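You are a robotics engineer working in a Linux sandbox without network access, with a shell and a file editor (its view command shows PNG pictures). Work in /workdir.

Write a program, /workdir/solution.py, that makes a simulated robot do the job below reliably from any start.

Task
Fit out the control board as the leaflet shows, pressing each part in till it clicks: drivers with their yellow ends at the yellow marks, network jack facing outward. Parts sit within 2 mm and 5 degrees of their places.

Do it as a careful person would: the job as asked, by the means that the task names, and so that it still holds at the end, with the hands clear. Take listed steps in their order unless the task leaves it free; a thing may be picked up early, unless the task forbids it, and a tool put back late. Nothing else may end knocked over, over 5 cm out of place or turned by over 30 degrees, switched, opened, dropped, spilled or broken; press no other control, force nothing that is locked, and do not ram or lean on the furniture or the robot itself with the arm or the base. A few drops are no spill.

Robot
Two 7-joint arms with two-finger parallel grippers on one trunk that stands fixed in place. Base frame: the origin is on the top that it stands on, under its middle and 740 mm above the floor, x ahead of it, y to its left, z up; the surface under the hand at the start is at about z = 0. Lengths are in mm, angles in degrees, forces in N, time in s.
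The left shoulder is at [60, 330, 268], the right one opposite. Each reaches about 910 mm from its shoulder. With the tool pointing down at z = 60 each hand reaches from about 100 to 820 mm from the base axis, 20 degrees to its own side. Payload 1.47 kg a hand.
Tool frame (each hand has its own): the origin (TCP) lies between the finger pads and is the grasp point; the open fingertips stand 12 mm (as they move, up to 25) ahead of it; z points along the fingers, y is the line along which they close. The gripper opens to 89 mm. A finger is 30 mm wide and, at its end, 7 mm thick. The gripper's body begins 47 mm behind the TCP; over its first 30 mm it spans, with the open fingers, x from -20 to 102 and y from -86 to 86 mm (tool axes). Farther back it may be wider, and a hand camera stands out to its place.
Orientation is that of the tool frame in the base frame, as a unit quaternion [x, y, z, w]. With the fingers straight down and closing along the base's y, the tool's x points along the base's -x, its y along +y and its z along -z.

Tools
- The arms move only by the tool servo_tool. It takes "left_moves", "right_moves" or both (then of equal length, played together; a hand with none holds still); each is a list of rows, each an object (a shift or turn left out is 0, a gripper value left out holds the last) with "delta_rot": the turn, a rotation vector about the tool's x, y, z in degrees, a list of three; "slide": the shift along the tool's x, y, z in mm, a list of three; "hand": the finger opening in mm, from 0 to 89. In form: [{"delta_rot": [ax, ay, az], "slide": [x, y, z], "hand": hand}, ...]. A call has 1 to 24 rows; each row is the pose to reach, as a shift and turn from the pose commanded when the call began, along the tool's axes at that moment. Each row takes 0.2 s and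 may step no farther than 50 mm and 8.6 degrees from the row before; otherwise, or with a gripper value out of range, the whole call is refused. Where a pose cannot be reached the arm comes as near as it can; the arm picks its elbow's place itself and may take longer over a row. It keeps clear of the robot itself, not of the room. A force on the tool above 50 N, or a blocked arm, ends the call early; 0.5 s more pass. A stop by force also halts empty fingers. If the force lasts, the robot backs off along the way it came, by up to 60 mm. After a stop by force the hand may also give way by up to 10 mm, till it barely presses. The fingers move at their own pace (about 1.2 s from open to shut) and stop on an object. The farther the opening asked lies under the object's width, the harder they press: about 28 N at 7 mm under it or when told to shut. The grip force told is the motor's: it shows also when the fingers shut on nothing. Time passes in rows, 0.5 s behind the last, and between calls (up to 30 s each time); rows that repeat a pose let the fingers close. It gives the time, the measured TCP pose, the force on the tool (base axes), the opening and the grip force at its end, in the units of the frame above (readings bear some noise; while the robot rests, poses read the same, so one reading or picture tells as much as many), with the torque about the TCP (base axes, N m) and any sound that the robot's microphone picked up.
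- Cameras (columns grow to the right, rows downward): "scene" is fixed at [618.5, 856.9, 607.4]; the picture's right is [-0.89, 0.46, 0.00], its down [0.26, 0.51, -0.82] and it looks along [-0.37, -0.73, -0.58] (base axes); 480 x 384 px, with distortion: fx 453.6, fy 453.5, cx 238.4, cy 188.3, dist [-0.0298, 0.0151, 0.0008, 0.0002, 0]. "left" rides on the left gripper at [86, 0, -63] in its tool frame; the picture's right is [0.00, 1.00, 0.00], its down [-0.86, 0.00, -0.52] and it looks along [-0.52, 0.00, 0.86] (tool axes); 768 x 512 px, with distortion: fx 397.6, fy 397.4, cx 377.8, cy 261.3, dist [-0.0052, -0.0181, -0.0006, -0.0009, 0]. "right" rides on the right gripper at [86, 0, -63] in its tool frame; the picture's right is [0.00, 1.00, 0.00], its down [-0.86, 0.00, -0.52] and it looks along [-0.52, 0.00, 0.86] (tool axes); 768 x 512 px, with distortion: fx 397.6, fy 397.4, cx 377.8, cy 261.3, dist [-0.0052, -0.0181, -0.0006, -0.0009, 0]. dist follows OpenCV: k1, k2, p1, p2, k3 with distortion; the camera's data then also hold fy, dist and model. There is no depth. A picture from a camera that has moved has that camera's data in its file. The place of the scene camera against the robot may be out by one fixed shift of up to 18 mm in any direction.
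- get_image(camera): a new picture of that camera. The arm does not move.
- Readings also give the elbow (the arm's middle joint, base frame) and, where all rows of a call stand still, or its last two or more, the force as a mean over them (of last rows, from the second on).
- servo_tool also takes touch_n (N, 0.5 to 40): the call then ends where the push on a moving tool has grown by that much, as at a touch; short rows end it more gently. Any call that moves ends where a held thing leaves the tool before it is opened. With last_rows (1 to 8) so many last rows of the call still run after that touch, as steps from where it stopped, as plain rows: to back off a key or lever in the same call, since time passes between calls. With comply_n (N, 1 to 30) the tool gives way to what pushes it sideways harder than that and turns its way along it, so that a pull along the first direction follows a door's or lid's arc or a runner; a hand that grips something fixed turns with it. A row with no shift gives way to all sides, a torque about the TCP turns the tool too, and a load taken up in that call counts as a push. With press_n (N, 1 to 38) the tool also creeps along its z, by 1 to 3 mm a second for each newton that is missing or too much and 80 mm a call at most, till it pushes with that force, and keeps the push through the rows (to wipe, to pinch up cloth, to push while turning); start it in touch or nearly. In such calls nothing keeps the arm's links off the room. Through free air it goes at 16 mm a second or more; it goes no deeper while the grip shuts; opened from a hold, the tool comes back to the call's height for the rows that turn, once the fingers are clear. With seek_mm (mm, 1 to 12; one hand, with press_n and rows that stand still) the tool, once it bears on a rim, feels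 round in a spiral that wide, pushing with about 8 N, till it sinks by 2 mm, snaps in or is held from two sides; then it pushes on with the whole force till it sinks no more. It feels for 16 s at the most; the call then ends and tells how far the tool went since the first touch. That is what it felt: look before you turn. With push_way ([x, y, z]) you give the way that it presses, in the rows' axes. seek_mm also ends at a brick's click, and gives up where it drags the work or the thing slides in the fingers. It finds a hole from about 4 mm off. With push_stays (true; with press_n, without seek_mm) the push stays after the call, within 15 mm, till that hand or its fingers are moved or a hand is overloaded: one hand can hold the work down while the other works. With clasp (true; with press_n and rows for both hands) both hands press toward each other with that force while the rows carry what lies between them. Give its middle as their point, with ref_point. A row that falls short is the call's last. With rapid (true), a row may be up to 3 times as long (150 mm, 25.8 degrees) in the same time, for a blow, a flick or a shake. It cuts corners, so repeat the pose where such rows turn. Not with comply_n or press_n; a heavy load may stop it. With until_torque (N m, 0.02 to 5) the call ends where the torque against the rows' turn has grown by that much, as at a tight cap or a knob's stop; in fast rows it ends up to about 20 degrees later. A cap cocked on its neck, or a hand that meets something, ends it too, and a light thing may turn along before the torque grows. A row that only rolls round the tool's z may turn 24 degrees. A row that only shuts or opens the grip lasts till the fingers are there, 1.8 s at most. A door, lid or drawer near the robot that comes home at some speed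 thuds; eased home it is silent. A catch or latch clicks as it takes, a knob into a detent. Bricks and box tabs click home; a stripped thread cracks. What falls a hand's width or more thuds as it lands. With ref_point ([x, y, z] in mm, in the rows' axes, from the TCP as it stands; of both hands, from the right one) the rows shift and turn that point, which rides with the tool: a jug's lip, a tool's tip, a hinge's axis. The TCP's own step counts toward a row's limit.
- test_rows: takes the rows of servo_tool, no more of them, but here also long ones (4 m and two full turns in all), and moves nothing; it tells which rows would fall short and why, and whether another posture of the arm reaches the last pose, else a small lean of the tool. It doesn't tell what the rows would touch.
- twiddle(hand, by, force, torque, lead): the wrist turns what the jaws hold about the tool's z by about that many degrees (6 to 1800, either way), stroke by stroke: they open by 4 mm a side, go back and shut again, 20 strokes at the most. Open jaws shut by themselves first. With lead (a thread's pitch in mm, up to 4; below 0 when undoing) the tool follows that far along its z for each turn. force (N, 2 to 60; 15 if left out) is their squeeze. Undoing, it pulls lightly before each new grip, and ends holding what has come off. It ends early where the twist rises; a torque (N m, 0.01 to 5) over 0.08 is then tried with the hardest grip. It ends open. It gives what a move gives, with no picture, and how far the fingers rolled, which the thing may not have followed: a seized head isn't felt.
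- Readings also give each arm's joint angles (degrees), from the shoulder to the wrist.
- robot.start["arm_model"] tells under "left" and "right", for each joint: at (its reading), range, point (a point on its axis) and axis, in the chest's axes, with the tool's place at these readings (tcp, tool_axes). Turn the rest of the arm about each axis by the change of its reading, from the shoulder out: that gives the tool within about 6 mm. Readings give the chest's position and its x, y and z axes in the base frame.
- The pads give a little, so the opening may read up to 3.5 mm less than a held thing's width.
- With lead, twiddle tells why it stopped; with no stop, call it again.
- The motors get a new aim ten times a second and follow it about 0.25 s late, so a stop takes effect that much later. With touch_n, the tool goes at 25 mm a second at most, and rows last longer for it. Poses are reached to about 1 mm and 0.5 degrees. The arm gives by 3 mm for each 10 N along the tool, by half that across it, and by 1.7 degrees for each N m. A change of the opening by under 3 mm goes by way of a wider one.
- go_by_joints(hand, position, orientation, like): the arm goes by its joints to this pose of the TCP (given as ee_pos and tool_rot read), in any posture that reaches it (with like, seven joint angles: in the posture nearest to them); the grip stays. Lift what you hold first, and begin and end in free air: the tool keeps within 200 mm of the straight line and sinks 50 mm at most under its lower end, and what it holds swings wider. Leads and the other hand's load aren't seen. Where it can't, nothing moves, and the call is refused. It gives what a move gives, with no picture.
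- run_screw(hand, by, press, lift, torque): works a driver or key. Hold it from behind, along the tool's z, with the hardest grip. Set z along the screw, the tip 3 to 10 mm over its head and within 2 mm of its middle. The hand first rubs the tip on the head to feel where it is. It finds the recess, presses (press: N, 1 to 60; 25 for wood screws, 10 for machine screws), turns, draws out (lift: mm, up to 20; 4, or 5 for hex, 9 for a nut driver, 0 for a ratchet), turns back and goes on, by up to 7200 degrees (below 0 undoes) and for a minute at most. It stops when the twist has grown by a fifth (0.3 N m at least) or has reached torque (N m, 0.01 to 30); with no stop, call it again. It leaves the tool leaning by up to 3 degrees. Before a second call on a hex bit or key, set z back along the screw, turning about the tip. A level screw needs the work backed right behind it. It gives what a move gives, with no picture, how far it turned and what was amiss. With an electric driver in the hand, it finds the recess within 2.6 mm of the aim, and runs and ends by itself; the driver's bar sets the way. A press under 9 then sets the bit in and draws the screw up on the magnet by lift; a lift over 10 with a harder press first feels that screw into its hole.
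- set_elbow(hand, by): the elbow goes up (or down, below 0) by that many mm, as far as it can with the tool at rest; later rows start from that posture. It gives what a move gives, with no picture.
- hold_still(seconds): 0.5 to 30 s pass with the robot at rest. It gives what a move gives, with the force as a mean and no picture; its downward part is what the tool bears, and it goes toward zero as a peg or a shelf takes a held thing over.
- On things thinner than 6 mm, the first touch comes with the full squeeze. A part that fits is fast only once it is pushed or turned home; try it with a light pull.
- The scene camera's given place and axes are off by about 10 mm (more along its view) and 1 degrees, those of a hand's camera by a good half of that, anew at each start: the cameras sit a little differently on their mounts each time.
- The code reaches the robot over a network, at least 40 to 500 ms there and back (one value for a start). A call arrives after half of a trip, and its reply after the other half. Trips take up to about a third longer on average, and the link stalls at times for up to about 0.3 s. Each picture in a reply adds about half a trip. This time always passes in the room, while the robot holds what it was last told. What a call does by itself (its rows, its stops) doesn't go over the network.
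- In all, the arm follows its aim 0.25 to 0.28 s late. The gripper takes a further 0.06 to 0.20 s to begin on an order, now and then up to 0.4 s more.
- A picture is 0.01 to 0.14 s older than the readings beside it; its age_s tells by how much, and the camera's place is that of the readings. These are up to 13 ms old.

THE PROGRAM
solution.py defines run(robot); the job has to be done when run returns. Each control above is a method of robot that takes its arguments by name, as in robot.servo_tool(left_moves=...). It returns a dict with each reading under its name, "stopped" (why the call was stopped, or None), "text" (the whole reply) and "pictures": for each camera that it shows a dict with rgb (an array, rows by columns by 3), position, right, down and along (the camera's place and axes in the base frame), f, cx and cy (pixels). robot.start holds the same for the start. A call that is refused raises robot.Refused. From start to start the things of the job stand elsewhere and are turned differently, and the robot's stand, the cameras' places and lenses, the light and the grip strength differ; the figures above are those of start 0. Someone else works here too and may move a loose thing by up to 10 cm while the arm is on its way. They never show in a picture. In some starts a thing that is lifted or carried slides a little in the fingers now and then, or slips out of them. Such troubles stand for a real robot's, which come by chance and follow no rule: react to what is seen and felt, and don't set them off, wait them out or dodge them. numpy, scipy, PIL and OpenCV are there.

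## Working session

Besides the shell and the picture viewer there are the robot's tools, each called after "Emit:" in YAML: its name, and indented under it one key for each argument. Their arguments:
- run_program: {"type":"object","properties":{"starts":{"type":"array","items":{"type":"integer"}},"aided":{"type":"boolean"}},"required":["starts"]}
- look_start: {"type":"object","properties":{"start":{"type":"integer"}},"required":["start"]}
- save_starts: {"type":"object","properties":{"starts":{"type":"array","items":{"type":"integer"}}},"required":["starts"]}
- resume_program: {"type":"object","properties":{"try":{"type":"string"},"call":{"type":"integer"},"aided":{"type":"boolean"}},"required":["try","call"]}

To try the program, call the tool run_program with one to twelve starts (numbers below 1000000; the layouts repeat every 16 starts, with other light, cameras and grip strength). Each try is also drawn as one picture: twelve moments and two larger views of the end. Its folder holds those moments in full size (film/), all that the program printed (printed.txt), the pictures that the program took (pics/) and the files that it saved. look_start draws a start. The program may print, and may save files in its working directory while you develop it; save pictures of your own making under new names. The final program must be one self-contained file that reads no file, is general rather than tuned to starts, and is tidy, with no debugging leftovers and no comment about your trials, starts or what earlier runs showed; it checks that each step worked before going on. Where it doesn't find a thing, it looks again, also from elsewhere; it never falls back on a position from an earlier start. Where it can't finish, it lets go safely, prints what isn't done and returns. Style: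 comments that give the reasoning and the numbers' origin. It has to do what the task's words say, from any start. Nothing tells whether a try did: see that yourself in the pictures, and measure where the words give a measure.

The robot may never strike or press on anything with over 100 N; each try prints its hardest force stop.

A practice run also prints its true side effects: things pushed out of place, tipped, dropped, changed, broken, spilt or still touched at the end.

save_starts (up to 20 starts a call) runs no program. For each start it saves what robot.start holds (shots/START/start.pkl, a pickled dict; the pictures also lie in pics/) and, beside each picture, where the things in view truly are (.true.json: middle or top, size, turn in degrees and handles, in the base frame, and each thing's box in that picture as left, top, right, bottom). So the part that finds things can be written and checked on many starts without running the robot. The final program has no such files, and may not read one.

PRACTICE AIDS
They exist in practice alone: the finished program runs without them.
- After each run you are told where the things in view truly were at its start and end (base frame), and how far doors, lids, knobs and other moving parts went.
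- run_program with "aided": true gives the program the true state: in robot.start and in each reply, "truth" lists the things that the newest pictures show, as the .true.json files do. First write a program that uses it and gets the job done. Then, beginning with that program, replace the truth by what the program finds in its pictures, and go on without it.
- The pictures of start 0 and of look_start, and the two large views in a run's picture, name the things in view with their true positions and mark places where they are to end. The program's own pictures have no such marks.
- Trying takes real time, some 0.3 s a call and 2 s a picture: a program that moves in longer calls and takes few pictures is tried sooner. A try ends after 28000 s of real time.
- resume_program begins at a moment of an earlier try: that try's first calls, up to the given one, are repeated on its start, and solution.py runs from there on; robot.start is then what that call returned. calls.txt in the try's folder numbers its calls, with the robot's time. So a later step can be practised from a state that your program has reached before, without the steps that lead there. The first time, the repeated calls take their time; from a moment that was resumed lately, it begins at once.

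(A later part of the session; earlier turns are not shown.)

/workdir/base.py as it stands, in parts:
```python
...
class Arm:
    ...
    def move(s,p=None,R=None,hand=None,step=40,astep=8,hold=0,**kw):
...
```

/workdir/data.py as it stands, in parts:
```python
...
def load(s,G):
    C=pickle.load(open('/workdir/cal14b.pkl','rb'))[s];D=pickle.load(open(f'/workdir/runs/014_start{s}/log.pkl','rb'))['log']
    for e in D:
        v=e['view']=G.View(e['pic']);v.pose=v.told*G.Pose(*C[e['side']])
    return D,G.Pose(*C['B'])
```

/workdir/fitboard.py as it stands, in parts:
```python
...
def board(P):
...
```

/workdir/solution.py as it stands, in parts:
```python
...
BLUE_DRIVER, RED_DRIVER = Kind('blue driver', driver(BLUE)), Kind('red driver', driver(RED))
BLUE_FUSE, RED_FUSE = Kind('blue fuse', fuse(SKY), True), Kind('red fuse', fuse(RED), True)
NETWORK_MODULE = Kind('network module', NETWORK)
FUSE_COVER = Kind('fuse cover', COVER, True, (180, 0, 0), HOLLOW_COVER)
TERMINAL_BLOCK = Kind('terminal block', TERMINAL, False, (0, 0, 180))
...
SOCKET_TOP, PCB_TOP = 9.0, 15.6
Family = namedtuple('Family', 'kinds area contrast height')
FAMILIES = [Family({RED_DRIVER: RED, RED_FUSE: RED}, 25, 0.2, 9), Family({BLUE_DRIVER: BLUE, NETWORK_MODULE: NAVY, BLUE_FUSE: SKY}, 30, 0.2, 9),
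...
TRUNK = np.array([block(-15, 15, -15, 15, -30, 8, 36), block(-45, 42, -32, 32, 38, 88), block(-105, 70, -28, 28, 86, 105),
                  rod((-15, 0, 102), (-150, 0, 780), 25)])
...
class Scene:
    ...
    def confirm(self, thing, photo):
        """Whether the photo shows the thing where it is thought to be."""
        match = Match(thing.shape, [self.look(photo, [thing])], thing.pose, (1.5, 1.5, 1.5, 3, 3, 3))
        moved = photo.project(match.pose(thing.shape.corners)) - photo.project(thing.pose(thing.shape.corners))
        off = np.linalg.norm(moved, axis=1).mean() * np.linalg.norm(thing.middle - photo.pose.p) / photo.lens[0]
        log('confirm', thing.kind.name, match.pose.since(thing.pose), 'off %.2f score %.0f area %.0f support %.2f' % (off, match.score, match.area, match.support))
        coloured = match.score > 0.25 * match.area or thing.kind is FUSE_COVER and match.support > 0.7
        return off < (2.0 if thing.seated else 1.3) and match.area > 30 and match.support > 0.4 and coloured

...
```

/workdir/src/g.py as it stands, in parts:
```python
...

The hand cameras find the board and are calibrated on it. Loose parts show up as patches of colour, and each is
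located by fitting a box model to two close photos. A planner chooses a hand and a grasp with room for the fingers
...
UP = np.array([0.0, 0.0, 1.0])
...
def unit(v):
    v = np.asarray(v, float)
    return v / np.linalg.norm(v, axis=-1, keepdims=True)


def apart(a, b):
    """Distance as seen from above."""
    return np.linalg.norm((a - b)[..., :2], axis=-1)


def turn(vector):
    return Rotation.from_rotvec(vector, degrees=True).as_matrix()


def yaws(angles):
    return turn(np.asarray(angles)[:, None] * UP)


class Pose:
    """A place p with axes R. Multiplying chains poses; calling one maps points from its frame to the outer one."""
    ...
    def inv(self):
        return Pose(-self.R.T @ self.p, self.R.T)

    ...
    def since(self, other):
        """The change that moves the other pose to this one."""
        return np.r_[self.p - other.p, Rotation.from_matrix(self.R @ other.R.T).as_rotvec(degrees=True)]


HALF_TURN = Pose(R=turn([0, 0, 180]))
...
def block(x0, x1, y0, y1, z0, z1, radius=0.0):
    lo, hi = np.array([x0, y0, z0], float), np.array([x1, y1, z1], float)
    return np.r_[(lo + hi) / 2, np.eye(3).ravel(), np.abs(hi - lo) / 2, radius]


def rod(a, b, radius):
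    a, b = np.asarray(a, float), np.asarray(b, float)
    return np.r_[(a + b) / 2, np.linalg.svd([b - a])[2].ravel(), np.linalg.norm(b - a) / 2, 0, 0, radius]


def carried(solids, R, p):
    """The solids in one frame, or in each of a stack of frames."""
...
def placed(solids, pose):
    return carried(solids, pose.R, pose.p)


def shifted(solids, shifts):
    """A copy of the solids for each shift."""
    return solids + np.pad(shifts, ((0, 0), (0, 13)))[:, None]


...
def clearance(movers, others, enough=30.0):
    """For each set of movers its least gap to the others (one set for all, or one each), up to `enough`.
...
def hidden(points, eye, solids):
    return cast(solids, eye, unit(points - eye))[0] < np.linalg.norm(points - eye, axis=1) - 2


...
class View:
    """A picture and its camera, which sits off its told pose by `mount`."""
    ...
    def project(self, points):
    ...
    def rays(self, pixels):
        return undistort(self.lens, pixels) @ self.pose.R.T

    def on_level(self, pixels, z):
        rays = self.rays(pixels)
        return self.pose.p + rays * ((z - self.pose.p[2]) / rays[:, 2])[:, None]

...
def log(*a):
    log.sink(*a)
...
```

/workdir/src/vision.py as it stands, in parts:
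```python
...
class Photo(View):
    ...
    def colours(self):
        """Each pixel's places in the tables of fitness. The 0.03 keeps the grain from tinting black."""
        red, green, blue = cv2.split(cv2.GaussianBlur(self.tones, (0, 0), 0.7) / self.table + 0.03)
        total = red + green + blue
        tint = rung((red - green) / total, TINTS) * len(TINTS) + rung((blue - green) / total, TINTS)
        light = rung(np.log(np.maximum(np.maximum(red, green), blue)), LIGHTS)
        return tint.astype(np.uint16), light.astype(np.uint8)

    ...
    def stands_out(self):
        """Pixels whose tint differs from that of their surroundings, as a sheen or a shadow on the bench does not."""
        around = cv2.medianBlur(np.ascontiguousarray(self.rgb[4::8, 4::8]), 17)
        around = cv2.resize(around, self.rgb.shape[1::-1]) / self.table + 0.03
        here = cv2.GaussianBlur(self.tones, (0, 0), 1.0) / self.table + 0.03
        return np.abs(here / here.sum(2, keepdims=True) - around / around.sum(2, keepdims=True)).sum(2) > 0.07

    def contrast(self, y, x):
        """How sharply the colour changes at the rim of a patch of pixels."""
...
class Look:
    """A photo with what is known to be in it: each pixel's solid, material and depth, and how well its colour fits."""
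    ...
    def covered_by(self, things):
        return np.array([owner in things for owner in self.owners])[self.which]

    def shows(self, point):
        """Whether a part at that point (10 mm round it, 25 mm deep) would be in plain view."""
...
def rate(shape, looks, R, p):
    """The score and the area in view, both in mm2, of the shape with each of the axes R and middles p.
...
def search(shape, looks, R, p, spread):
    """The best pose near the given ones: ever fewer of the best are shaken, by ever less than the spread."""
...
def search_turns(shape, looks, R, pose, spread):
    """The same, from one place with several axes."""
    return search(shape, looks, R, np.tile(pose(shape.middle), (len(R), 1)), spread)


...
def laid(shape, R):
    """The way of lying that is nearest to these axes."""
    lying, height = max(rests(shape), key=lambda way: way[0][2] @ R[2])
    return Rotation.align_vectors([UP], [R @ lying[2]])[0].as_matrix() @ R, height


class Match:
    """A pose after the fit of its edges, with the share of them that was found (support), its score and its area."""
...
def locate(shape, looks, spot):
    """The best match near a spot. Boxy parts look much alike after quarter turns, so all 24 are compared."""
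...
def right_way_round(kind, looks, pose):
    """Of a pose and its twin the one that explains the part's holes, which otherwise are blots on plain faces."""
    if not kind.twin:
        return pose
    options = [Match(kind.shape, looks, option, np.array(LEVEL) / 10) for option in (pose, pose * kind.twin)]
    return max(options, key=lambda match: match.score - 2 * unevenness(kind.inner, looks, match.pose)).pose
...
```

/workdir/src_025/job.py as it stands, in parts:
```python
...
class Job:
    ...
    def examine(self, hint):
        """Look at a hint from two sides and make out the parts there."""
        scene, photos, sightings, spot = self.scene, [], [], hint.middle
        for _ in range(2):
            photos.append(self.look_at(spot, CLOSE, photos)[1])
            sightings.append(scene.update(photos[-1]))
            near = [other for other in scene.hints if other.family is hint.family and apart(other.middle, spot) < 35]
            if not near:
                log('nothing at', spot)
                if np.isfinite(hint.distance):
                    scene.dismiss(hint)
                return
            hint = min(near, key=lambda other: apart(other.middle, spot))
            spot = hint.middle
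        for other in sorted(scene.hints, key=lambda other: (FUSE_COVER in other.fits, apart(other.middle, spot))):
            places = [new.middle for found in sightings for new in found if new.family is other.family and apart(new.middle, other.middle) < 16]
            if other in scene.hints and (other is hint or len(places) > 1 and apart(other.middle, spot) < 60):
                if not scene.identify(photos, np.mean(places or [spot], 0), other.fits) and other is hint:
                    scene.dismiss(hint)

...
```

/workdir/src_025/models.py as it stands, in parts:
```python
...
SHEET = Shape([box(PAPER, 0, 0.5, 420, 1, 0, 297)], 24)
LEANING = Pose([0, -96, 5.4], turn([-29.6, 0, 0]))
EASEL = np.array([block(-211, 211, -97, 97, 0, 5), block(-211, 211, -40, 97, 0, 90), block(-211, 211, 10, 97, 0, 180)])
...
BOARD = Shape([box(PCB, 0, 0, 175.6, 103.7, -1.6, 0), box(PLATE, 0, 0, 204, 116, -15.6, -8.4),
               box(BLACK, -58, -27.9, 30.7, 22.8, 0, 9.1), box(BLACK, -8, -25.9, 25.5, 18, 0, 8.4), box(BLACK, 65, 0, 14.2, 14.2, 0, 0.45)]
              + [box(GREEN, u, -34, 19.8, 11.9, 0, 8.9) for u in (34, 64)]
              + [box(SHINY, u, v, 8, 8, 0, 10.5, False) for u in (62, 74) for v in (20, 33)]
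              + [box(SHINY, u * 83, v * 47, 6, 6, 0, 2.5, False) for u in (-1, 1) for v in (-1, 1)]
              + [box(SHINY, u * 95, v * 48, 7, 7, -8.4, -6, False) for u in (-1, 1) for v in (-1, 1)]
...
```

```bash
cd /workdir && cat > src/motion.py <<'E'
from g import *

# ---------------------------------------------------------------------------------------------------------------------
# The arms. The robot does not keep clear of the room, nor one hand of the other, so all moves are checked here.
# ---------------------------------------------------------------------------------------------------------------------

BACK = Pose([0, 0, -55])  # from a grasp to where the hand waits, its fingers well clear of the part
LIFT = 45 * UP  # takes a part from the bench over the fitted ones, whose tops are at 42 mm
LOW = block(-2000, 2000, -2000, 2000, 0, 24)  # free moves stay above what may lie unseen on the bench


class Trouble(Exception):
    """A step did not work out."""


class NoWay(Trouble):
    """A move could not be planned; nothing has moved for it."""


def facing(heading, pitch=0.0):
    """Tool axes with the fingers down, leaning toward the heading by the pitch."""
    return turn([0, 0, heading]) @ turn([0, -pitch, 0]) @ np.diag([-1.0, 1.0, -1.0])


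def tip(opening):
    """How far the fingertips are ahead of the TCP: they swing on 55 mm links, from 25 mm (at 16 mm open) to 12."""
    return np.sqrt(55 ** 2 - (opening / 2 - 8) ** 2) - 29.8


FINGERS, PALM, IN_SIGHT = np.s_[:6], np.s_[6:], np.s_[:-2]  # of a hand's solids; the last two are its own camera


@cache
def hand_solids(opening, shut=None, margin=0.0):
    """A hand in the tool frame; with `shut`, all the room that the fingers sweep in closing to that width.

    The fingers are 30 mm wide and thicken from the tip in three stages; then come their links, the body, its plug
    and the camera on its bracket, as the data sheet and photos of the other hand give them.
    """
    inner, outer, front = (shut or opening) / 2, opening / 2, tip(max(shut or opening, 16))
    fingers = [block(-15 - margin, 15 + margin, side * inner, side * (outer + thick + margin), front - far, front - near)
               for side in (-1, 1) for near, far, thick in ((0, 5, 8), (5, 14, 10.5), (14, 38, 13))]
    links = [rod((0, side * (outer + 12), front - 40), (0, side * (outer + 32), front - 68), 14) for side in (-1, 1)]
    return np.array(fingers + links + [block(-22, 22, -38, 38, -165, -62, 16), block(-55, -33, -20, 20, -125, -80, 3),
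                                       block(72, 108, -19, 19, -105, -62, 3), rod((35, 0, -122), (85, 0, -92), 10)])


class Chain:
    """An arm's joints and links, from the robot's own model of it. Postures q come in stacks."""

    def __init__(self, model, chest):
        self.at = np.radians(model['at'])
        # 5 degrees short of the stops, and with elbow and wrist bent: straight ones have no defined way to move.
        self.limits = np.radians(model['range']).T + np.radians([[5], [-5]])
        self.limits[0, [3, 5]] = np.radians([38, 14])
        self.points, self.axes = np.array(model['point']) + chest, unit(model['axis'])
        tool_axes = Rotation.from_matrix(np.array(model['tool_axes']).T).as_matrix()
        self.tool = Pose(np.array(model['tcp']) + chest, tool_axes)
        self.crosses = np.array([np.cross(np.eye(3), axis) for axis in self.axes])
        # The column that it stands on, then (joint before it, solid) for shoulder, upper arm, elbow, forearm, wrist
        # and flange. The radii enclose the housings.
        P, A, z = self.points, self.axes, self.tool.R[:, 2]
        x, y = P[0, :2]
        self.column = np.array([rod((x, y, 0), P[0], 52), block(x - 45, x + 45, y - 45, y + 45, -20, -8, 22)])
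        self.links = [(1, rod(P[1] - 70 * A[1], P[1] + 70 * A[1], 60)), (2, rod(P[1], P[2], 58)),
                      (3, rod(P[3] - 50 * A[3], P[3] + 50 * A[3], 58)), (3, rod(P[3], P[4], 70)),
                      (5, rod(P[5] - 45 * A[5], P[5] + 45 * A[5], 50)), (5, rod(P[6] - 30 * z, P[6] - 105 * z, 48))]

    def frames(self, q):
        """(R, p) by which what follows each joint has moved from the model's posture; last, the tool's pose."""
        R, p, out = np.tile(np.eye(3), (len(q), 1, 1)), np.zeros((len(q), 3)), []
        for angle, K, point in zip((q - self.at).T, self.crosses, self.points):
            on_axis = R @ point + p
            R = R @ (np.eye(3) + np.sin(angle)[:, None, None] * K + (1 - np.cos(angle))[:, None, None] * (K @ K))
            p = on_axis - R @ point
            out.append((R, p))
        return out + [(R @ self.tool.R, R @ self.tool.p + p)]

    def poses(self, q):
        return [Pose(p, R) for R, p in zip(*self.frames(np.atleast_2d(q))[-1])]

    def solve(self, poses, seed=None):
        """Postures for tool poses by damped least squares, NaN where there is none. The third joint keeps its seed."""
        goal_p, goal_R = np.array([pose.p for pose in poses]), np.array([pose.R for pose in poses])
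        if seed is None:  # elbow up, hand down, turned toward where the wrist will be, 215 mm behind the TCP
            wrist = goal_p - 215 * goal_R[:, :, 2] - self.points[0]
            q = np.tile([0, 0, 0, 1.7, 0, 1.4, 0], (len(poses), 1))
            q[:, 0] = np.arctan2(wrist[:, 1], wrist[:, 0]) * self.axes[0, 2]
        else:
            q = np.array(np.broadcast_to(seed, (len(poses), 7)))
        todo = np.arange(len(q))
        for _ in range(30):  # 300 mm, about a link's length, weigh as much as a radian
            frames = self.frames(q[todo])
            R, p = frames[-1]
            miss = np.c_[(goal_p[todo] - p) / 300, Rotation.from_matrix(goal_R[todo] @ R.transpose(0, 2, 1)).as_rotvec()]
            axes = np.stack([F @ axis for (F, _), axis in zip(frames, self.axes)], 1)
            points = np.stack([F @ point + t for (F, t), point in zip(frames, self.points)], 1)
            J = np.concatenate([np.cross(axes, p[:, None] - points) / 300, axes], 2)
            J[:, 2] = 0
            step = np.linalg.solve(J @ J.transpose(0, 2, 1) + 1e-3 * np.eye(7), J @ miss[:, :, None])[..., 0]
            new = q[todo] + step / np.maximum(1, np.abs(step[:, :6]).max(1, keepdims=True) / 0.5)
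            new[:, :6] = np.clip(new[:, :6], *self.limits[:, :6])
            q[todo] = new
            todo = todo[np.abs(miss).max(1) > 1e-3]
            if not len(todo):
                break
        if seed is None:
            q[:, 6] = (q[:, 6] + np.pi) % (2 * np.pi) - np.pi
        q[todo] = np.nan
        q[np.abs(q[:, 6]) > self.limits[1, 6]] = np.nan
        return q

    def solids(self, q, hand):
        frames = self.frames(np.atleast_2d(q))
        links = [carried(solid, *frames[k]) for k, solid in self.links]
        return np.concatenate(links + [carried(hand, *frames[-1])], 1)


class Arm:
    """One arm: its readings, the pose last commanded (aim), its load and how it holds that (grasp)."""

    def __init__(self, robot, side, scene, parking):
        self.robot, self.side, self.scene, self.parking = robot, side, scene, np.radians(parking)
        self.chain = Chain(robot.start['arm_model'][side], np.array(robot.start['chest position']))
        self.other = self.load = self.grasp = self.table = None
        self.clicked = False
        self.read(robot.start)
        self.aim = self.pose
        self.camera, self.mount = self.pose.inv() * View(robot.start['pictures'][side]).told, Pose()

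    def read(self, reply):
        place, rotation, joints, self.force, opening = (np.array(reply[f'{self.side}_{name}'], float) for name in (
            'ee_pos', 'tool_rot', 'joint angles', 'ft_force', 'grip_width'))
        self.pose, self.q = Pose(place, Rotation.from_quat(rotation).as_matrix()), np.radians(joints)
        self.opening, self.stopped = float(opening), reply.get('stopped')
        self.clicked = self.clicked or any(sound in reply['text'] for sound in ('snap', 'click'))
        if self.load:
            self.load.pose = self.pose * self.grasp.pose.inv()

    def hand(self):
        """The hand's solids with its load."""
        solids = hand_solids(round(self.opening))
        return np.vstack([solids, placed(self.load.shape.bulk, self.grasp.pose.inv())]) if self.load else solids

    def body(self, q=None, hand=None):
        q, hand = self.q if q is None else q, self.hand() if hand is None else hand
        return np.vstack([self.chain.column, self.chain.solids(q, hand)[0]])

    def surroundings(self, without=()):
        """What is in the way once the other arm is parked."""
        return np.vstack([self.scene.obstacles(without), self.other.body(self.other.parking, hand_solids(60))])

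    def room_for(self, q, obstacles, hand=None):
        """Each posture's gap to the obstacles, and that of wrist and hand to the arm's own column and upper arm."""
        q = np.atleast_2d(q)
        gaps, solved = np.full(len(q), -np.inf), np.isfinite(q[:, 0])
        if solved.any():
            solids = self.chain.solids(q[solved], self.hand() if hand is None else hand)
            own = np.concatenate([solids[:, :2], np.tile(self.chain.column, (len(solids), 1, 1))], 1)
            gaps[solved] = np.minimum(clearance(solids, obstacles), clearance(solids[:, 4:], own))
        return gaps

    # Moves of the tool

    def send(self, poses, opening=None, **options):
        """Plays the poses as rows, 24 to a call; False if something stopped the hand."""
        for first in range(0, len(poses), 24):
            batch, rows = poses[first:first + 24], []
            for pose in batch:
                step = self.aim.inv() * pose
                rows.append({'slide': step.p.tolist(), 'delta_rot': step.since(Pose())[3:].tolist()})
                if opening is not None:
                    rows[-1]['hand'] = float(np.clip(opening, 0, 89))
            self.read(self.robot.servo_tool(**{f'{self.side}_moves': rows}, **options))
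            self.aim = self.pose if self.stopped else batch[-1]
            if self.stopped:
                return False
        return True

    def slide(self, goal, step=30.0, **options):
        """Straight to the goal, in rows within the limits of 50 mm and 8.6 degrees; False if something stopped it."""
        change = goal.since(self.aim)
        length = np.linalg.norm(change[:3])
        n = int(max(1, np.ceil(length / step), np.ceil(np.linalg.norm(change[3:]) / 8)))
        shares = np.arange(1, n + 1) / n
        if 'touch_n' in options and length > 4:  # a stop takes 0.25 s to act, so the last 3 mm go at 1 mm a row
            shares = np.r_[shares * (1 - 3 / length), 1 - np.array([2, 1, 0]) / length]
        return self.send([self.aim.moved(change * share) for share in shares], **options)

    def check(self, goal):
        if self.stopped or np.linalg.norm(self.pose.p - goal.p) > 5:
            self.aim = self.pose
            raise Trouble(f"the {self.side} hand did not arrive: {self.stopped or 'it fell short'}")

    def line(self, goal, **options):
        """Straight to the goal, which it has to reach. Poses are met to 1 mm; a hand 2.5 mm off is sent the rest."""
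        for _ in range(3):
            if not self.slide(goal, **options) or np.linalg.norm(self.pose.p - goal.p) < 2.5:
                break
            self.aim = self.pose
        self.check(goal)

    def settle(self, goal, within, **options):
        """The same, then closer by the readings. Part of each miss is scatter, so only two thirds are made up."""
        self.line(goal, **options)
        for _ in range(5):
            miss = self.pose.since(goal)
            if np.linalg.norm(miss[:3]) < within and np.linalg.norm(miss[3:]) < 0.4:
                break
            self.aim = self.aim.moved(0.65 * miss)
            self.send([goal, goal], **options)
            self.check(goal)

    def seek(self, force):
        """Presses straight down, feeling for the socket; returns how far the hand sank."""
        before = self.pose.p[2]
        if self.send([self.aim] * 3, press_n=force, seek_mm=4, push_way=(-self.aim.R[2]).tolist()):
            # The aim has crept down too, and lies deeper by the arm's give of 0.3 mm a newton.
            self.aim = self.aim.moved(UP * (self.pose.p[2] - self.aim.p[2] - 0.3 * self.force[2]))
        return before - self.pose.p[2]

    def grip(self, opening):
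        self.send([self.aim] * 2, opening)

    def pinches(self, grasp):
        """Whether the opening fits the grasp; the pads give by up to 3.5 mm."""
        return max(grasp.width - 4, 0.5) < self.opening < grasp.width + 2

    def check_load(self):
        if not self.pinches(self.grasp):
            raise Trouble(f'the {self.load.kind.name} slipped out')

    # Moves by the joints: these keep the elbow where the model has it, as rows do not.

    def between(self, a, b):
        """Postures from one to the other, in steps of 12 mm and 5 degrees of the tool at most."""
        poses = self.chain.poses(np.linspace(a, b, 9))
        steps = np.array([after.since(before) for before, after in zip(poses, poses[1:])])
        n = 8 * max(np.linalg.norm(steps[:, :3], axis=1).max() / 12, np.linalg.norm(steps[:, 3:], axis=1).max() / 5)
        return np.linspace(a, b, int(n) + 2)

    def detours(self, goal):
        """Postures to go by: drawn up, in or back from either end, and folded high over the bench."""
        nodes = []
        for q in (self.q, goal):
            pose = self.chain.poses(q)[0]
            inward = unit((self.chain.points[0] - pose.p) * [1, 1, 0])
            shifts = [inward * back + UP * up for up, back in ((40, 0), (120, 0), (240, 0), (120, 100), (240, 150))]
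            shifts += [-70 * pose.R[:, 2], -150 * pose.R[:, 2]]
            nodes += list(self.chain.solve([pose.moved(shift) for shift in shifts], q))
        for base, roll in product((self.q[0], goal[0], (self.q[0] + goal[0]) / 2), (self.q[6], goal[6])):
            for shoulder, elbow in ((-30, 115), (-10, 80), (-45, 95)):
                nodes.append(np.r_[base, np.radians([shoulder, 0, elbow, 0, 180 - elbow - shoulder]), roll])
        return np.array(nodes)

    def route(self, goal):
        """The corners of a way that keeps 8 mm clear of everything, or nearly as clear as its ends are."""
        if np.isnan(goal).any():
            raise NoWay(f'the {self.side} arm does not reach there')
        obstacles = np.vstack([self.scene.obstacles(), self.other.body(), LOW])
        need = np.clip(self.room_for([self.q, goal], obstacles).min() - 1.0, 0.0, 8.0)

        def free(a, b):
            return self.room_for(self.between(a, b), obstacles).min() > need

        if free(self.q, goal):
            return [goal]
        nodes = self.detours(goal)
        nodes = np.vstack([self.q, goal, nodes[self.room_for(nodes, obstacles) > need]])
        # The wrist's joints sweep less room, and each corner costs a little. Only the best way's legs are checked.
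        cost = np.linalg.norm((nodes[:, None] - nodes) * [1, 1, 1, 1, 0.5, 0.5, 0.3], axis=2) + 0.2
        checked = set()
        while True:
            total, before = dijkstra(cost, indices=0, return_predecessors=True)
            if np.isinf(total[1]):
                raise NoWay(f'the {self.side} arm finds no clear way')
            way = [1]
            while way[0]:
                way.insert(0, before[way[0]])
            for leg in zip(way, way[1:]):
                if leg not in checked and not free(*nodes[list(leg)]):
                    cost[leg] = cost[leg[::-1]] = np.inf
                    break
                checked.add(leg)
            else:
                return list(nodes[way[1:]])

    def swing(self, q):
        """One leg. The robot keeps within 200 mm of the straight line, so a leg that bulges by 130 is halved."""
        halfway = (self.q + q) / 2
        middle, pose = self.chain.poses([halfway, q])
        chord = self.pose.p - pose.p
        if np.linalg.norm(np.cross(middle.p - pose.p, chord)) > 130 * np.linalg.norm(chord) + 1:
            self.swing(halfway)
            return self.swing(q)
        try:
            self.read(self.robot.go_by_joints(hand=self.side, position=pose.p.tolist(), like=np.degrees(q).tolist(),
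                                              orientation=Rotation.from_matrix(pose.R).as_quat().tolist()))
            self.aim = pose
        except self.robot.Refused:  # a long leg is halved, a short one played as rows
            log('refused', pose, np.degrees(q - self.q).round())
            if np.abs(q - self.q).max() > 1.0:
                self.swing(halfway)
                return self.swing(q)
            self.send(self.chain.poses(self.between(self.q, q)[1:]))
        self.check(pose)

    def travel(self, goal):
        for corner in self.route(goal):
            self.swing(corner)

    def parked(self):
        return np.abs(self.q - self.parking).max() < 0.3

    def park(self):
        if not self.parked():
            self.travel(self.parking)
E
cat > src/scene.py <<'E'
from vision import *
from motion import *

# ---------------------------------------------------------------------------------------------------------------------
# What is known of the bench
# ---------------------------------------------------------------------------------------------------------------------

# From afar, parts of one colour can't be told apart. Each family has its kinds with their telling material, the least
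# area (mm2) and contrast of a patch worth a closer look, and the height of a part's middle over what it lies on.
Family = namedtuple('Family', 'kinds area contrast height')
FAMILIES = [Family({RED_DRIVER: RED, RED_FUSE: RED}, 25, 0.2, 9),
            Family({BLUE_DRIVER: BLUE, NETWORK_MODULE: NAVY, BLUE_FUSE: SKY}, 30, 0.2, 9),
            Family({TERMINAL_BLOCK: GREEN}, 85, 0.2, 11),
            Family({FUSE_COVER: SMOKE, NETWORK_MODULE: SHINY}, 280, 0.09, 15)]
# A place to look at more closely: how well its colour fits each kind, and from how far it was seen.
Hint = namedtuple('Hint', 'middle family fits distance')
# Cosines from the vertical between which a sight line is of use: flatter than 55 degrees things hide each other,
# steeper than 16 the lamps' glare washes out the colours.
FLATTEST, STEEPEST = 0.57, 0.96


class Thing:
    def __init__(self, kind, pose):
        self.kind, self.shape, self.pose, self.seated, self.held = kind, kind.shape, pose, False, False

    @property
    def middle(self):
        return self.pose(self.shape.middle)

    @property
    def floor(self):
        return self.pose(self.shape.corners)[:, 2].min()


def in_view(points, camera, solids):
    """Which points a hand camera shows well, inside the middle 85 % or so of its picture."""
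    x, y, z = camera.inv()(points).T
    steepness = unit(camera.p - points)[:, 2]
    good = (np.abs(x) < 0.85 * z) & (np.abs(y) < 0.55 * z) & (steepness > FLATTEST + 0.05) & (steepness < STEEPEST)
    if len(solids):
        good[good] = ~hidden(points[good], camera.p, solids)
    return good


def alike(a, b, within):
    return a.family is b.family and apart(a.middle, b.middle) < within


def shrunk(mask, size):
    return cv2.erode(mask.view(np.uint8), np.ones((size, size))) > 0


class Scene:
    """The fixtures' poses, the parts found, the hints still open or dismissed, and the places not yet seen."""

    def __init__(self):
        self.board = self.sheet = self.rack = None
        self.things, self.hints, self.dismissed, self.unseen = [], [], [], np.zeros((0, 3))

    def loose(self):
        return [thing for thing in self.things if not thing.seated and not thing.held]

    def fitted(self):
        return [thing for thing in self.things if thing.seated]

    def furniture(self):
        """(solids, material) of the bench, which comes first, the wall and the leaflet."""
        if self.board is None:
            return [(block(-2000, 2000, -2000, 2000, -100, 0), TABLE)]
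        bench = Pose(self.board.p * [1, 1, 0], self.board.R)
        items = [(placed(BENCH, bench), TABLE), (placed(WALL, bench), UNKNOWN)]
        if self.sheet:
            items += [(placed(SHEET.solids, self.sheet), PAPER), (placed(EASEL, self.sheet * LEANING.inv()), UNKNOWN)]
        return items

    def shapes(self, without):
        """(shape, pose, part or None) of what is on the bench, but for the given parts and fixtures."""
        fixtures = ((BOARD, self.board), (PARTS_RACK, self.rack))
        return ([(shape, pose, None) for shape, pose in fixtures if pose and shape not in without]
                + [(thing.shape, thing.pose, thing) for thing in self.things if thing not in without])

    def contents(self, without=()):
        """The solids that a camera sees, with the material of each and the part that it belongs to."""
        items = [(np.reshape(solids, (-1, 16)), material, None) for solids, material in self.furniture()]
        items += [(placed(shape.solids, pose), shape.material, thing) for shape, pose, thing in self.shapes(without)]
        return (np.vstack([solids for solids, _, _ in items]),
                np.concatenate([np.broadcast_to(material, len(solids)) for solids, material, _ in items]),
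                [thing for solids, _, thing in items for _ in solids])

    def look(self, photo, without=()):
        return Look(photo, *self.contents(without))

    def obstacles(self, without=(), fine=False):
        """The solids to keep clear of, the bench first: a box for each thing, or all its pieces if `fine`."""
        solids = [solids for solids, _ in self.furniture()] + [TRUNK]
        if self.sheet is None:  # it may stand anywhere ahead, and is 265 mm high
            solids.append(block(230, 2000, -2000, 2000, 0, 275))
        solids += [placed(shape.solids if fine else shape.bulk, pose)
                   for shape, pose, thing in self.shapes(without) if not (thing and thing.held)]
        for x, y, z in (hint.middle for hint in self.hints):  # 40 mm across hold the largest part
            solids.append(block(x - 12, x + 12, y - 12, y + 12, 0, z + 12, 8))
        return np.vstack(solids)

    def on_board(self, point, margin=0):
        return (np.abs(self.board.inv()(point)[:2]) < BOARD.hi[1, :2] + margin).all()

    def over_pcb(self, point):
        return (np.abs(self.board.inv()(point)[:2]) < BOARD.hi[0, :2] - 3).all()

    def on_bench(self, points):
        """Short of the bench's rim and the wall, and not behind the robot, where others keep their things."""
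        return (np.abs(self.board.inv()(points)[..., :2]) < (540, 340)).all(-1) & (points[..., 0] > -50)

    def pinned(self, thing):
        """Whether some of the part is caught under the PCB, so that it can't be lifted where it is."""
        lifted = placed(thing.shape.solids, thing.pose.moved(3 * UP))
        return clearance(lifted[None], placed(BOARD.solids[0], self.board))[0] < 0

    def entry(self, thing, seat):
        """How far over its seat a part begins to meet what is there."""
        lifts = np.arange(0, 30, 0.5)
        bulks = shifted(placed(thing.shape.bulk, seat), np.outer(lifts, UP))
        return lifts[np.argmax(clearance(bulks, self.obstacles([thing], fine=True), 1.0) > 0)]

    def cells(self, radius):
        """Points over the bench round the board, about a part's size apart."""
        steps = np.arange(-radius, radius + 1, 30)
        points = self.board([(x, y, 12) for x in steps for y in steps])
        return points[self.on_bench(points) & (apart(points, self.board.p) < radius)]

    # The fixtures and the cameras

    def place_board(self, looks, pose):
        """The board near a pose; the slack is that of a camera not yet calibrated."""
        pose = search_turns(BOARD, looks, pose.R[None], pose, (5, 5, 5, 0.5, 0.5, 1))
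        return Match(BOARD, looks, pose, (10, 10, 10, 2, 2, 2), (6, 4, 3, 2, 1.5))

    @staticmethod
    def is_board(match):
        """Half of its edges are found, and half of its 24000 mm2 are in view."""
        return match.support > 0.5 and match.area > 12000

    def find_board(self, photo):
        """Tries the board every way round on the photo's greenest place."""
        looks = [self.look(photo, [BOARD])]
        green = cv2.blur(np.float32(photo.fits(PCB) - photo.fits(UNKNOWN) > 0.5), (61, 61))
        y, x = np.unravel_index(green.argmax(), green.shape)
        R = yaws(np.arange(0, 360, 0.5))
        scatter = np.random.default_rng(0).normal(size=(len(R), 3)) * [25, 25, 0]
        pose = search(BOARD, looks, R, photo.on_level([x, y], PCB_TOP) + BOARD.middle + scatter, (20, 20, 3, 0, 0, 8))
        match = max((self.place_board(looks, pose * way) for way in (Pose(), HALF_TURN)), key=lambda m: m.support)
        log('board', match)
        if self.is_board(match):
            self.board = Pose([*match.pose.p[:2], PCB_TOP], laid(BOARD, match.pose.R)[0])

    def find_fixture(self, shape, photos, standing, angles):
        """Tries a large plain thing all over the bench, turned from the board by a range of angles."""
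        looks, chance = [self.look(photo, [shape]) for photo in photos], np.random.default_rng(0)
        R = yaws(chance.uniform(*angles, 2500)) @ self.board.R @ standing.R
        p = self.board(chance.uniform((-400, -250, 0), (400, 380, 0), (len(R), 3)))
        p[:, 2] = standing(shape.middle)[2]
        pose = search(shape, looks, R, p, (20, 20, 0, 0, 0, 8))
        ways = yaws([0, 90 if shape is PARTS_RACK else 0])  # the rack is nearly square
        pose = search_turns(shape, looks, pose.R @ ways, pose, (4, 4, 0, 0, 0, 2))
        match = Match(shape, looks, pose, (5, 5, 0.1, 0.05, 0.05, 3), (6, 4, 3, 2))
        log('fixture', match)
        return match.pose if match.score > 0.4 * match.area > 1500 else None

    def find_fixtures(self, photos):
        self.sheet = None  # or its easel would hide it
        self.sheet = self.find_fixture(SHEET, photos, LEANING, (-35, 35))
        self.rack = self.find_fixture(PARTS_RACK, photos, Pose(), (0, 90))

    def calibrate(self, arms, shots):
        """Finds how both cameras sit and where the board is, so that all (arm, photo) agree on the board.

        Returns for each arm how many of its photos showed the board.
        """
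        sightings = []
        for arm, photo in shots:
            match = self.place_board([self.look(photo, [BOARD])], self.board)
            if self.is_board(match):
                # Neighbouring edges err together, so the fit's spread is doubled; the readings' noise comes on top.
                spread = 4 * np.linalg.inv(match.information) + np.diag(np.square([0.15, 0.15, 0.2, 0.04, 0.04, 0.04]))
                sightings.append((arm, photo.told, photo.pose.inv() * match.pose, np.linalg.inv(spread)))
        # The mounts are off by some 8 mm and 1 degree; the board lies level at its known height.
        sigma = np.array([8, 8, 8, 1, 1, 1] * 2 + [50, 50, 0.01, 0.001, 0.001, 10])
        for robust in (False, False, True, True, True):
            H, g = np.diag(sigma ** -2), np.zeros(18)
            g[:12] = -np.concatenate([arm.mount.since(Pose()) for arm in arms]) / sigma[:12] ** 2
            for arm, told, in_camera, weight in sightings:
                k, camera = 6 * arms.index(arm), told * arm.mount
                seen = camera * in_camera
                miss, J = seen.since(self.board), np.c_[np.zeros((6, 12)), -np.eye(6)]
                J[:3, k:k + 3] = J[3:, k + 3:k + 6] = camera.R
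                J[:3, k + 3:k + 6] = np.radians(np.cross(camera.R.T, seen.p - camera.p).T)
                weight = weight / (1 + robust * (miss @ weight @ miss) / 20)
                H, g = H + J.T @ weight @ J, g - J.T @ weight @ miss
            step = np.linalg.solve(H, g)
            for k, arm in enumerate(arms):
                arm.mount = arm.mount * Pose().moved(step[6 * k:6 * k + 6])
            self.board = self.board.moved(step[12:])
        for arm, photo in shots:
            photo.pose = photo.told * arm.mount
        log('calibrated', len(sightings), len(shots), self.board, [arm.mount.since(Pose()) for arm in arms])
        return [sum(arm is who for who, *_ in sightings) for arm in arms]

    # The loose parts

    def spot_hints(self, look):
        """Patches that fit a part's colour much better than what is known to be there."""
        photo, found = look.photo, []
        plain = ~look.covered_by(self.things) & (look.material != UNKNOWN) & (look.material != PAPER)
        coloured = shrunk(plain, 7) & photo.stands_out()
        for family in FAMILIES:
            fits = {kind: photo.fits(material) for kind, material in family.kinds.items()}
            # Grey parts hardly stand out, and show only against the bare bench.
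            where = shrunk(look.material == TABLE, 9) if FUSE_COVER in fits else coloured
            new = (np.max(list(fits.values()), 0) > look.fit + 0.45) & where
            new = cv2.morphologyEx(new.view(np.uint8), cv2.MORPH_OPEN, np.ones((2, 2)))
            count, labels = cv2.connectedComponents(cv2.dilate(new, np.ones((5, 5))))
            ys, xs = np.nonzero(new)
            for y, x in ((ys[patch], xs[patch]) for patch in (labels[ys, xs] == k for k in range(1, count))):
                depth, ray = np.median(look.depth[y, x]), photo.rays([x.mean(), y.mean()])[0]
                area = len(y) * (depth / photo.lens[0]) ** 2  # up to a few parts side by side
                if family.area < area < 3500 and -ray[2] > FLATTEST and photo.contrast(y, x) > family.contrast:
                    middle = photo.pose.p + ray * (depth + family.height / ray[2])
                    if self.on_bench(middle):
                        found.append(Hint(middle, family, {kind: fit[y, x].mean() for kind, fit in fits.items()}, depth))
        return found

    def unexplained(self, hints):
        lying = [thing for thing in self.things if not thing.held]
        return [hint for hint in hints
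                if not any(apart(hint.middle, thing.middle) < 0.8 * thing.shape.radius for thing in lying)
                and not any(alike(hint, old, 12) for old in self.dismissed)]

    def dismiss(self, hint):
        self.dismissed.append(hint)
        self.hints = self.unexplained(self.hints)

    def cross_off(self, photo):
        self.unseen = self.unseen[~in_view(self.unseen, photo.pose, np.vstack([self.contents()[0], photo.robot]))]

    def lose(self, thing):
        """Its pose is no longer known; what is left is a hint to look there, even at what was dismissed nearby."""
        self.things = [other for other in self.things if other is not thing]
        family = next(family for family in FAMILIES if thing.kind in family.kinds)
        spot = thing.middle * [1, 1, 0] + UP * (family.height + PCB_TOP * self.on_board(thing.middle))
        self.hints.append(Hint(spot, family, {kind: float(kind is thing.kind) for kind in family.kinds}, np.inf))
        self.dismissed = [hint for hint in self.dismissed if apart(hint.middle, spot) > 60]

    def update(self, photo):
        """Forgets the parts and hints that a photo shows to be gone, and notes its new hints, which it returns."""
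        look = self.look(photo)
        for thing in self.loose():
            pixels = look.covered_by([thing])
            if look.shows(thing.middle) and pixels.sum() > 60 and look.fit[pixels].mean() < 0.25:
                log('gone', thing.kind.name, thing.middle, look.fit[pixels].mean())
                self.things.remove(thing)
                return self.update(photo)
        self.cross_off(photo)
        found = self.unexplained(self.spot_hints(look))

        def outdated(hint):
            """A view as near as the hint's own, or a close one, shows the place bare or gives a new hint for it."""
            sight = photo.pose.p - hint.middle
            if np.linalg.norm(sight) > max(hint.distance, 260) or not look.shows(hint.middle):
                return False
            x, y = photo.project(hint.middle).astype(int)
            bare = look.fit[y - 8:y + 9, x - 8:x + 9].mean() > 0.5 and FLATTEST < unit(sight)[2] < STEEPEST
            return bare or any(alike(hint, new, 22) for new in found)

        self.hints = [hint for hint in self.hints if not outdated(hint)]
        self.hints += [new for new in found if not any(alike(new, old, 22) for old in self.hints)]
        return found

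    def identify(self, photos, spot, kinds):
        """Notes the part at a spot, if one of the kinds matches well and shows in each of the photos."""
        looks = [self.look(photo) for photo in photos]
        matches = {kind: locate(kind.shape, looks, spot) for kind in kinds}
        kind = max(kinds, key=lambda kind: matches[kind].score * (1 + matches[kind].support))
        match = matches[kind]
        log('identify', spot, kind.name, match)
        each = [rate(kind.shape, [look], match.pose.R[None], match.pose(kind.shape.middle)[None]) for look in looks]
        in_each = all(score[0] >= 0.1 * area[0] and area[0] >= 25 for score, area in each)
        if match.score < 0.4 * match.area or match.support < 0.4 or not in_each:
            return False
        self.things.append(Thing(kind, right_way_round(kind, looks, match.pose)))
        self.hints = self.unexplained(self.hints)
        return True

    def confirm(self, thing, photo):
        """Whether a photo shows the thing in its place: within the task's 2 mm if fitted, and closer for a grasp."""
        match = Match(thing.shape, [self.look(photo, [thing])], thing.pose, (1.5, 1.5, 1.5, 3, 3, 3))
        moved = photo.project(match.pose(thing.shape.corners)) - photo.project(thing.pose(thing.shape.corners))
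        off = np.linalg.norm(moved, axis=1).mean() * np.linalg.norm(thing.middle - photo.pose.p) / photo.lens[0]
        log('confirm', thing.kind.name, match.pose.since(thing.pose), 'off %.2f score %.0f area %.0f support %.2f' % (off, match.score, match.area, match.support))
        # The cover takes on the colour of what is behind it, so good edges will do for it.
        coloured = match.score > 0.25 * match.area or (thing.kind is FUSE_COVER and match.support > 0.7)
        return off < (2.0 if thing.seated else 1.3) and match.area > 30 and match.support > 0.4 and coloured
E
```

```text
(no output)
```

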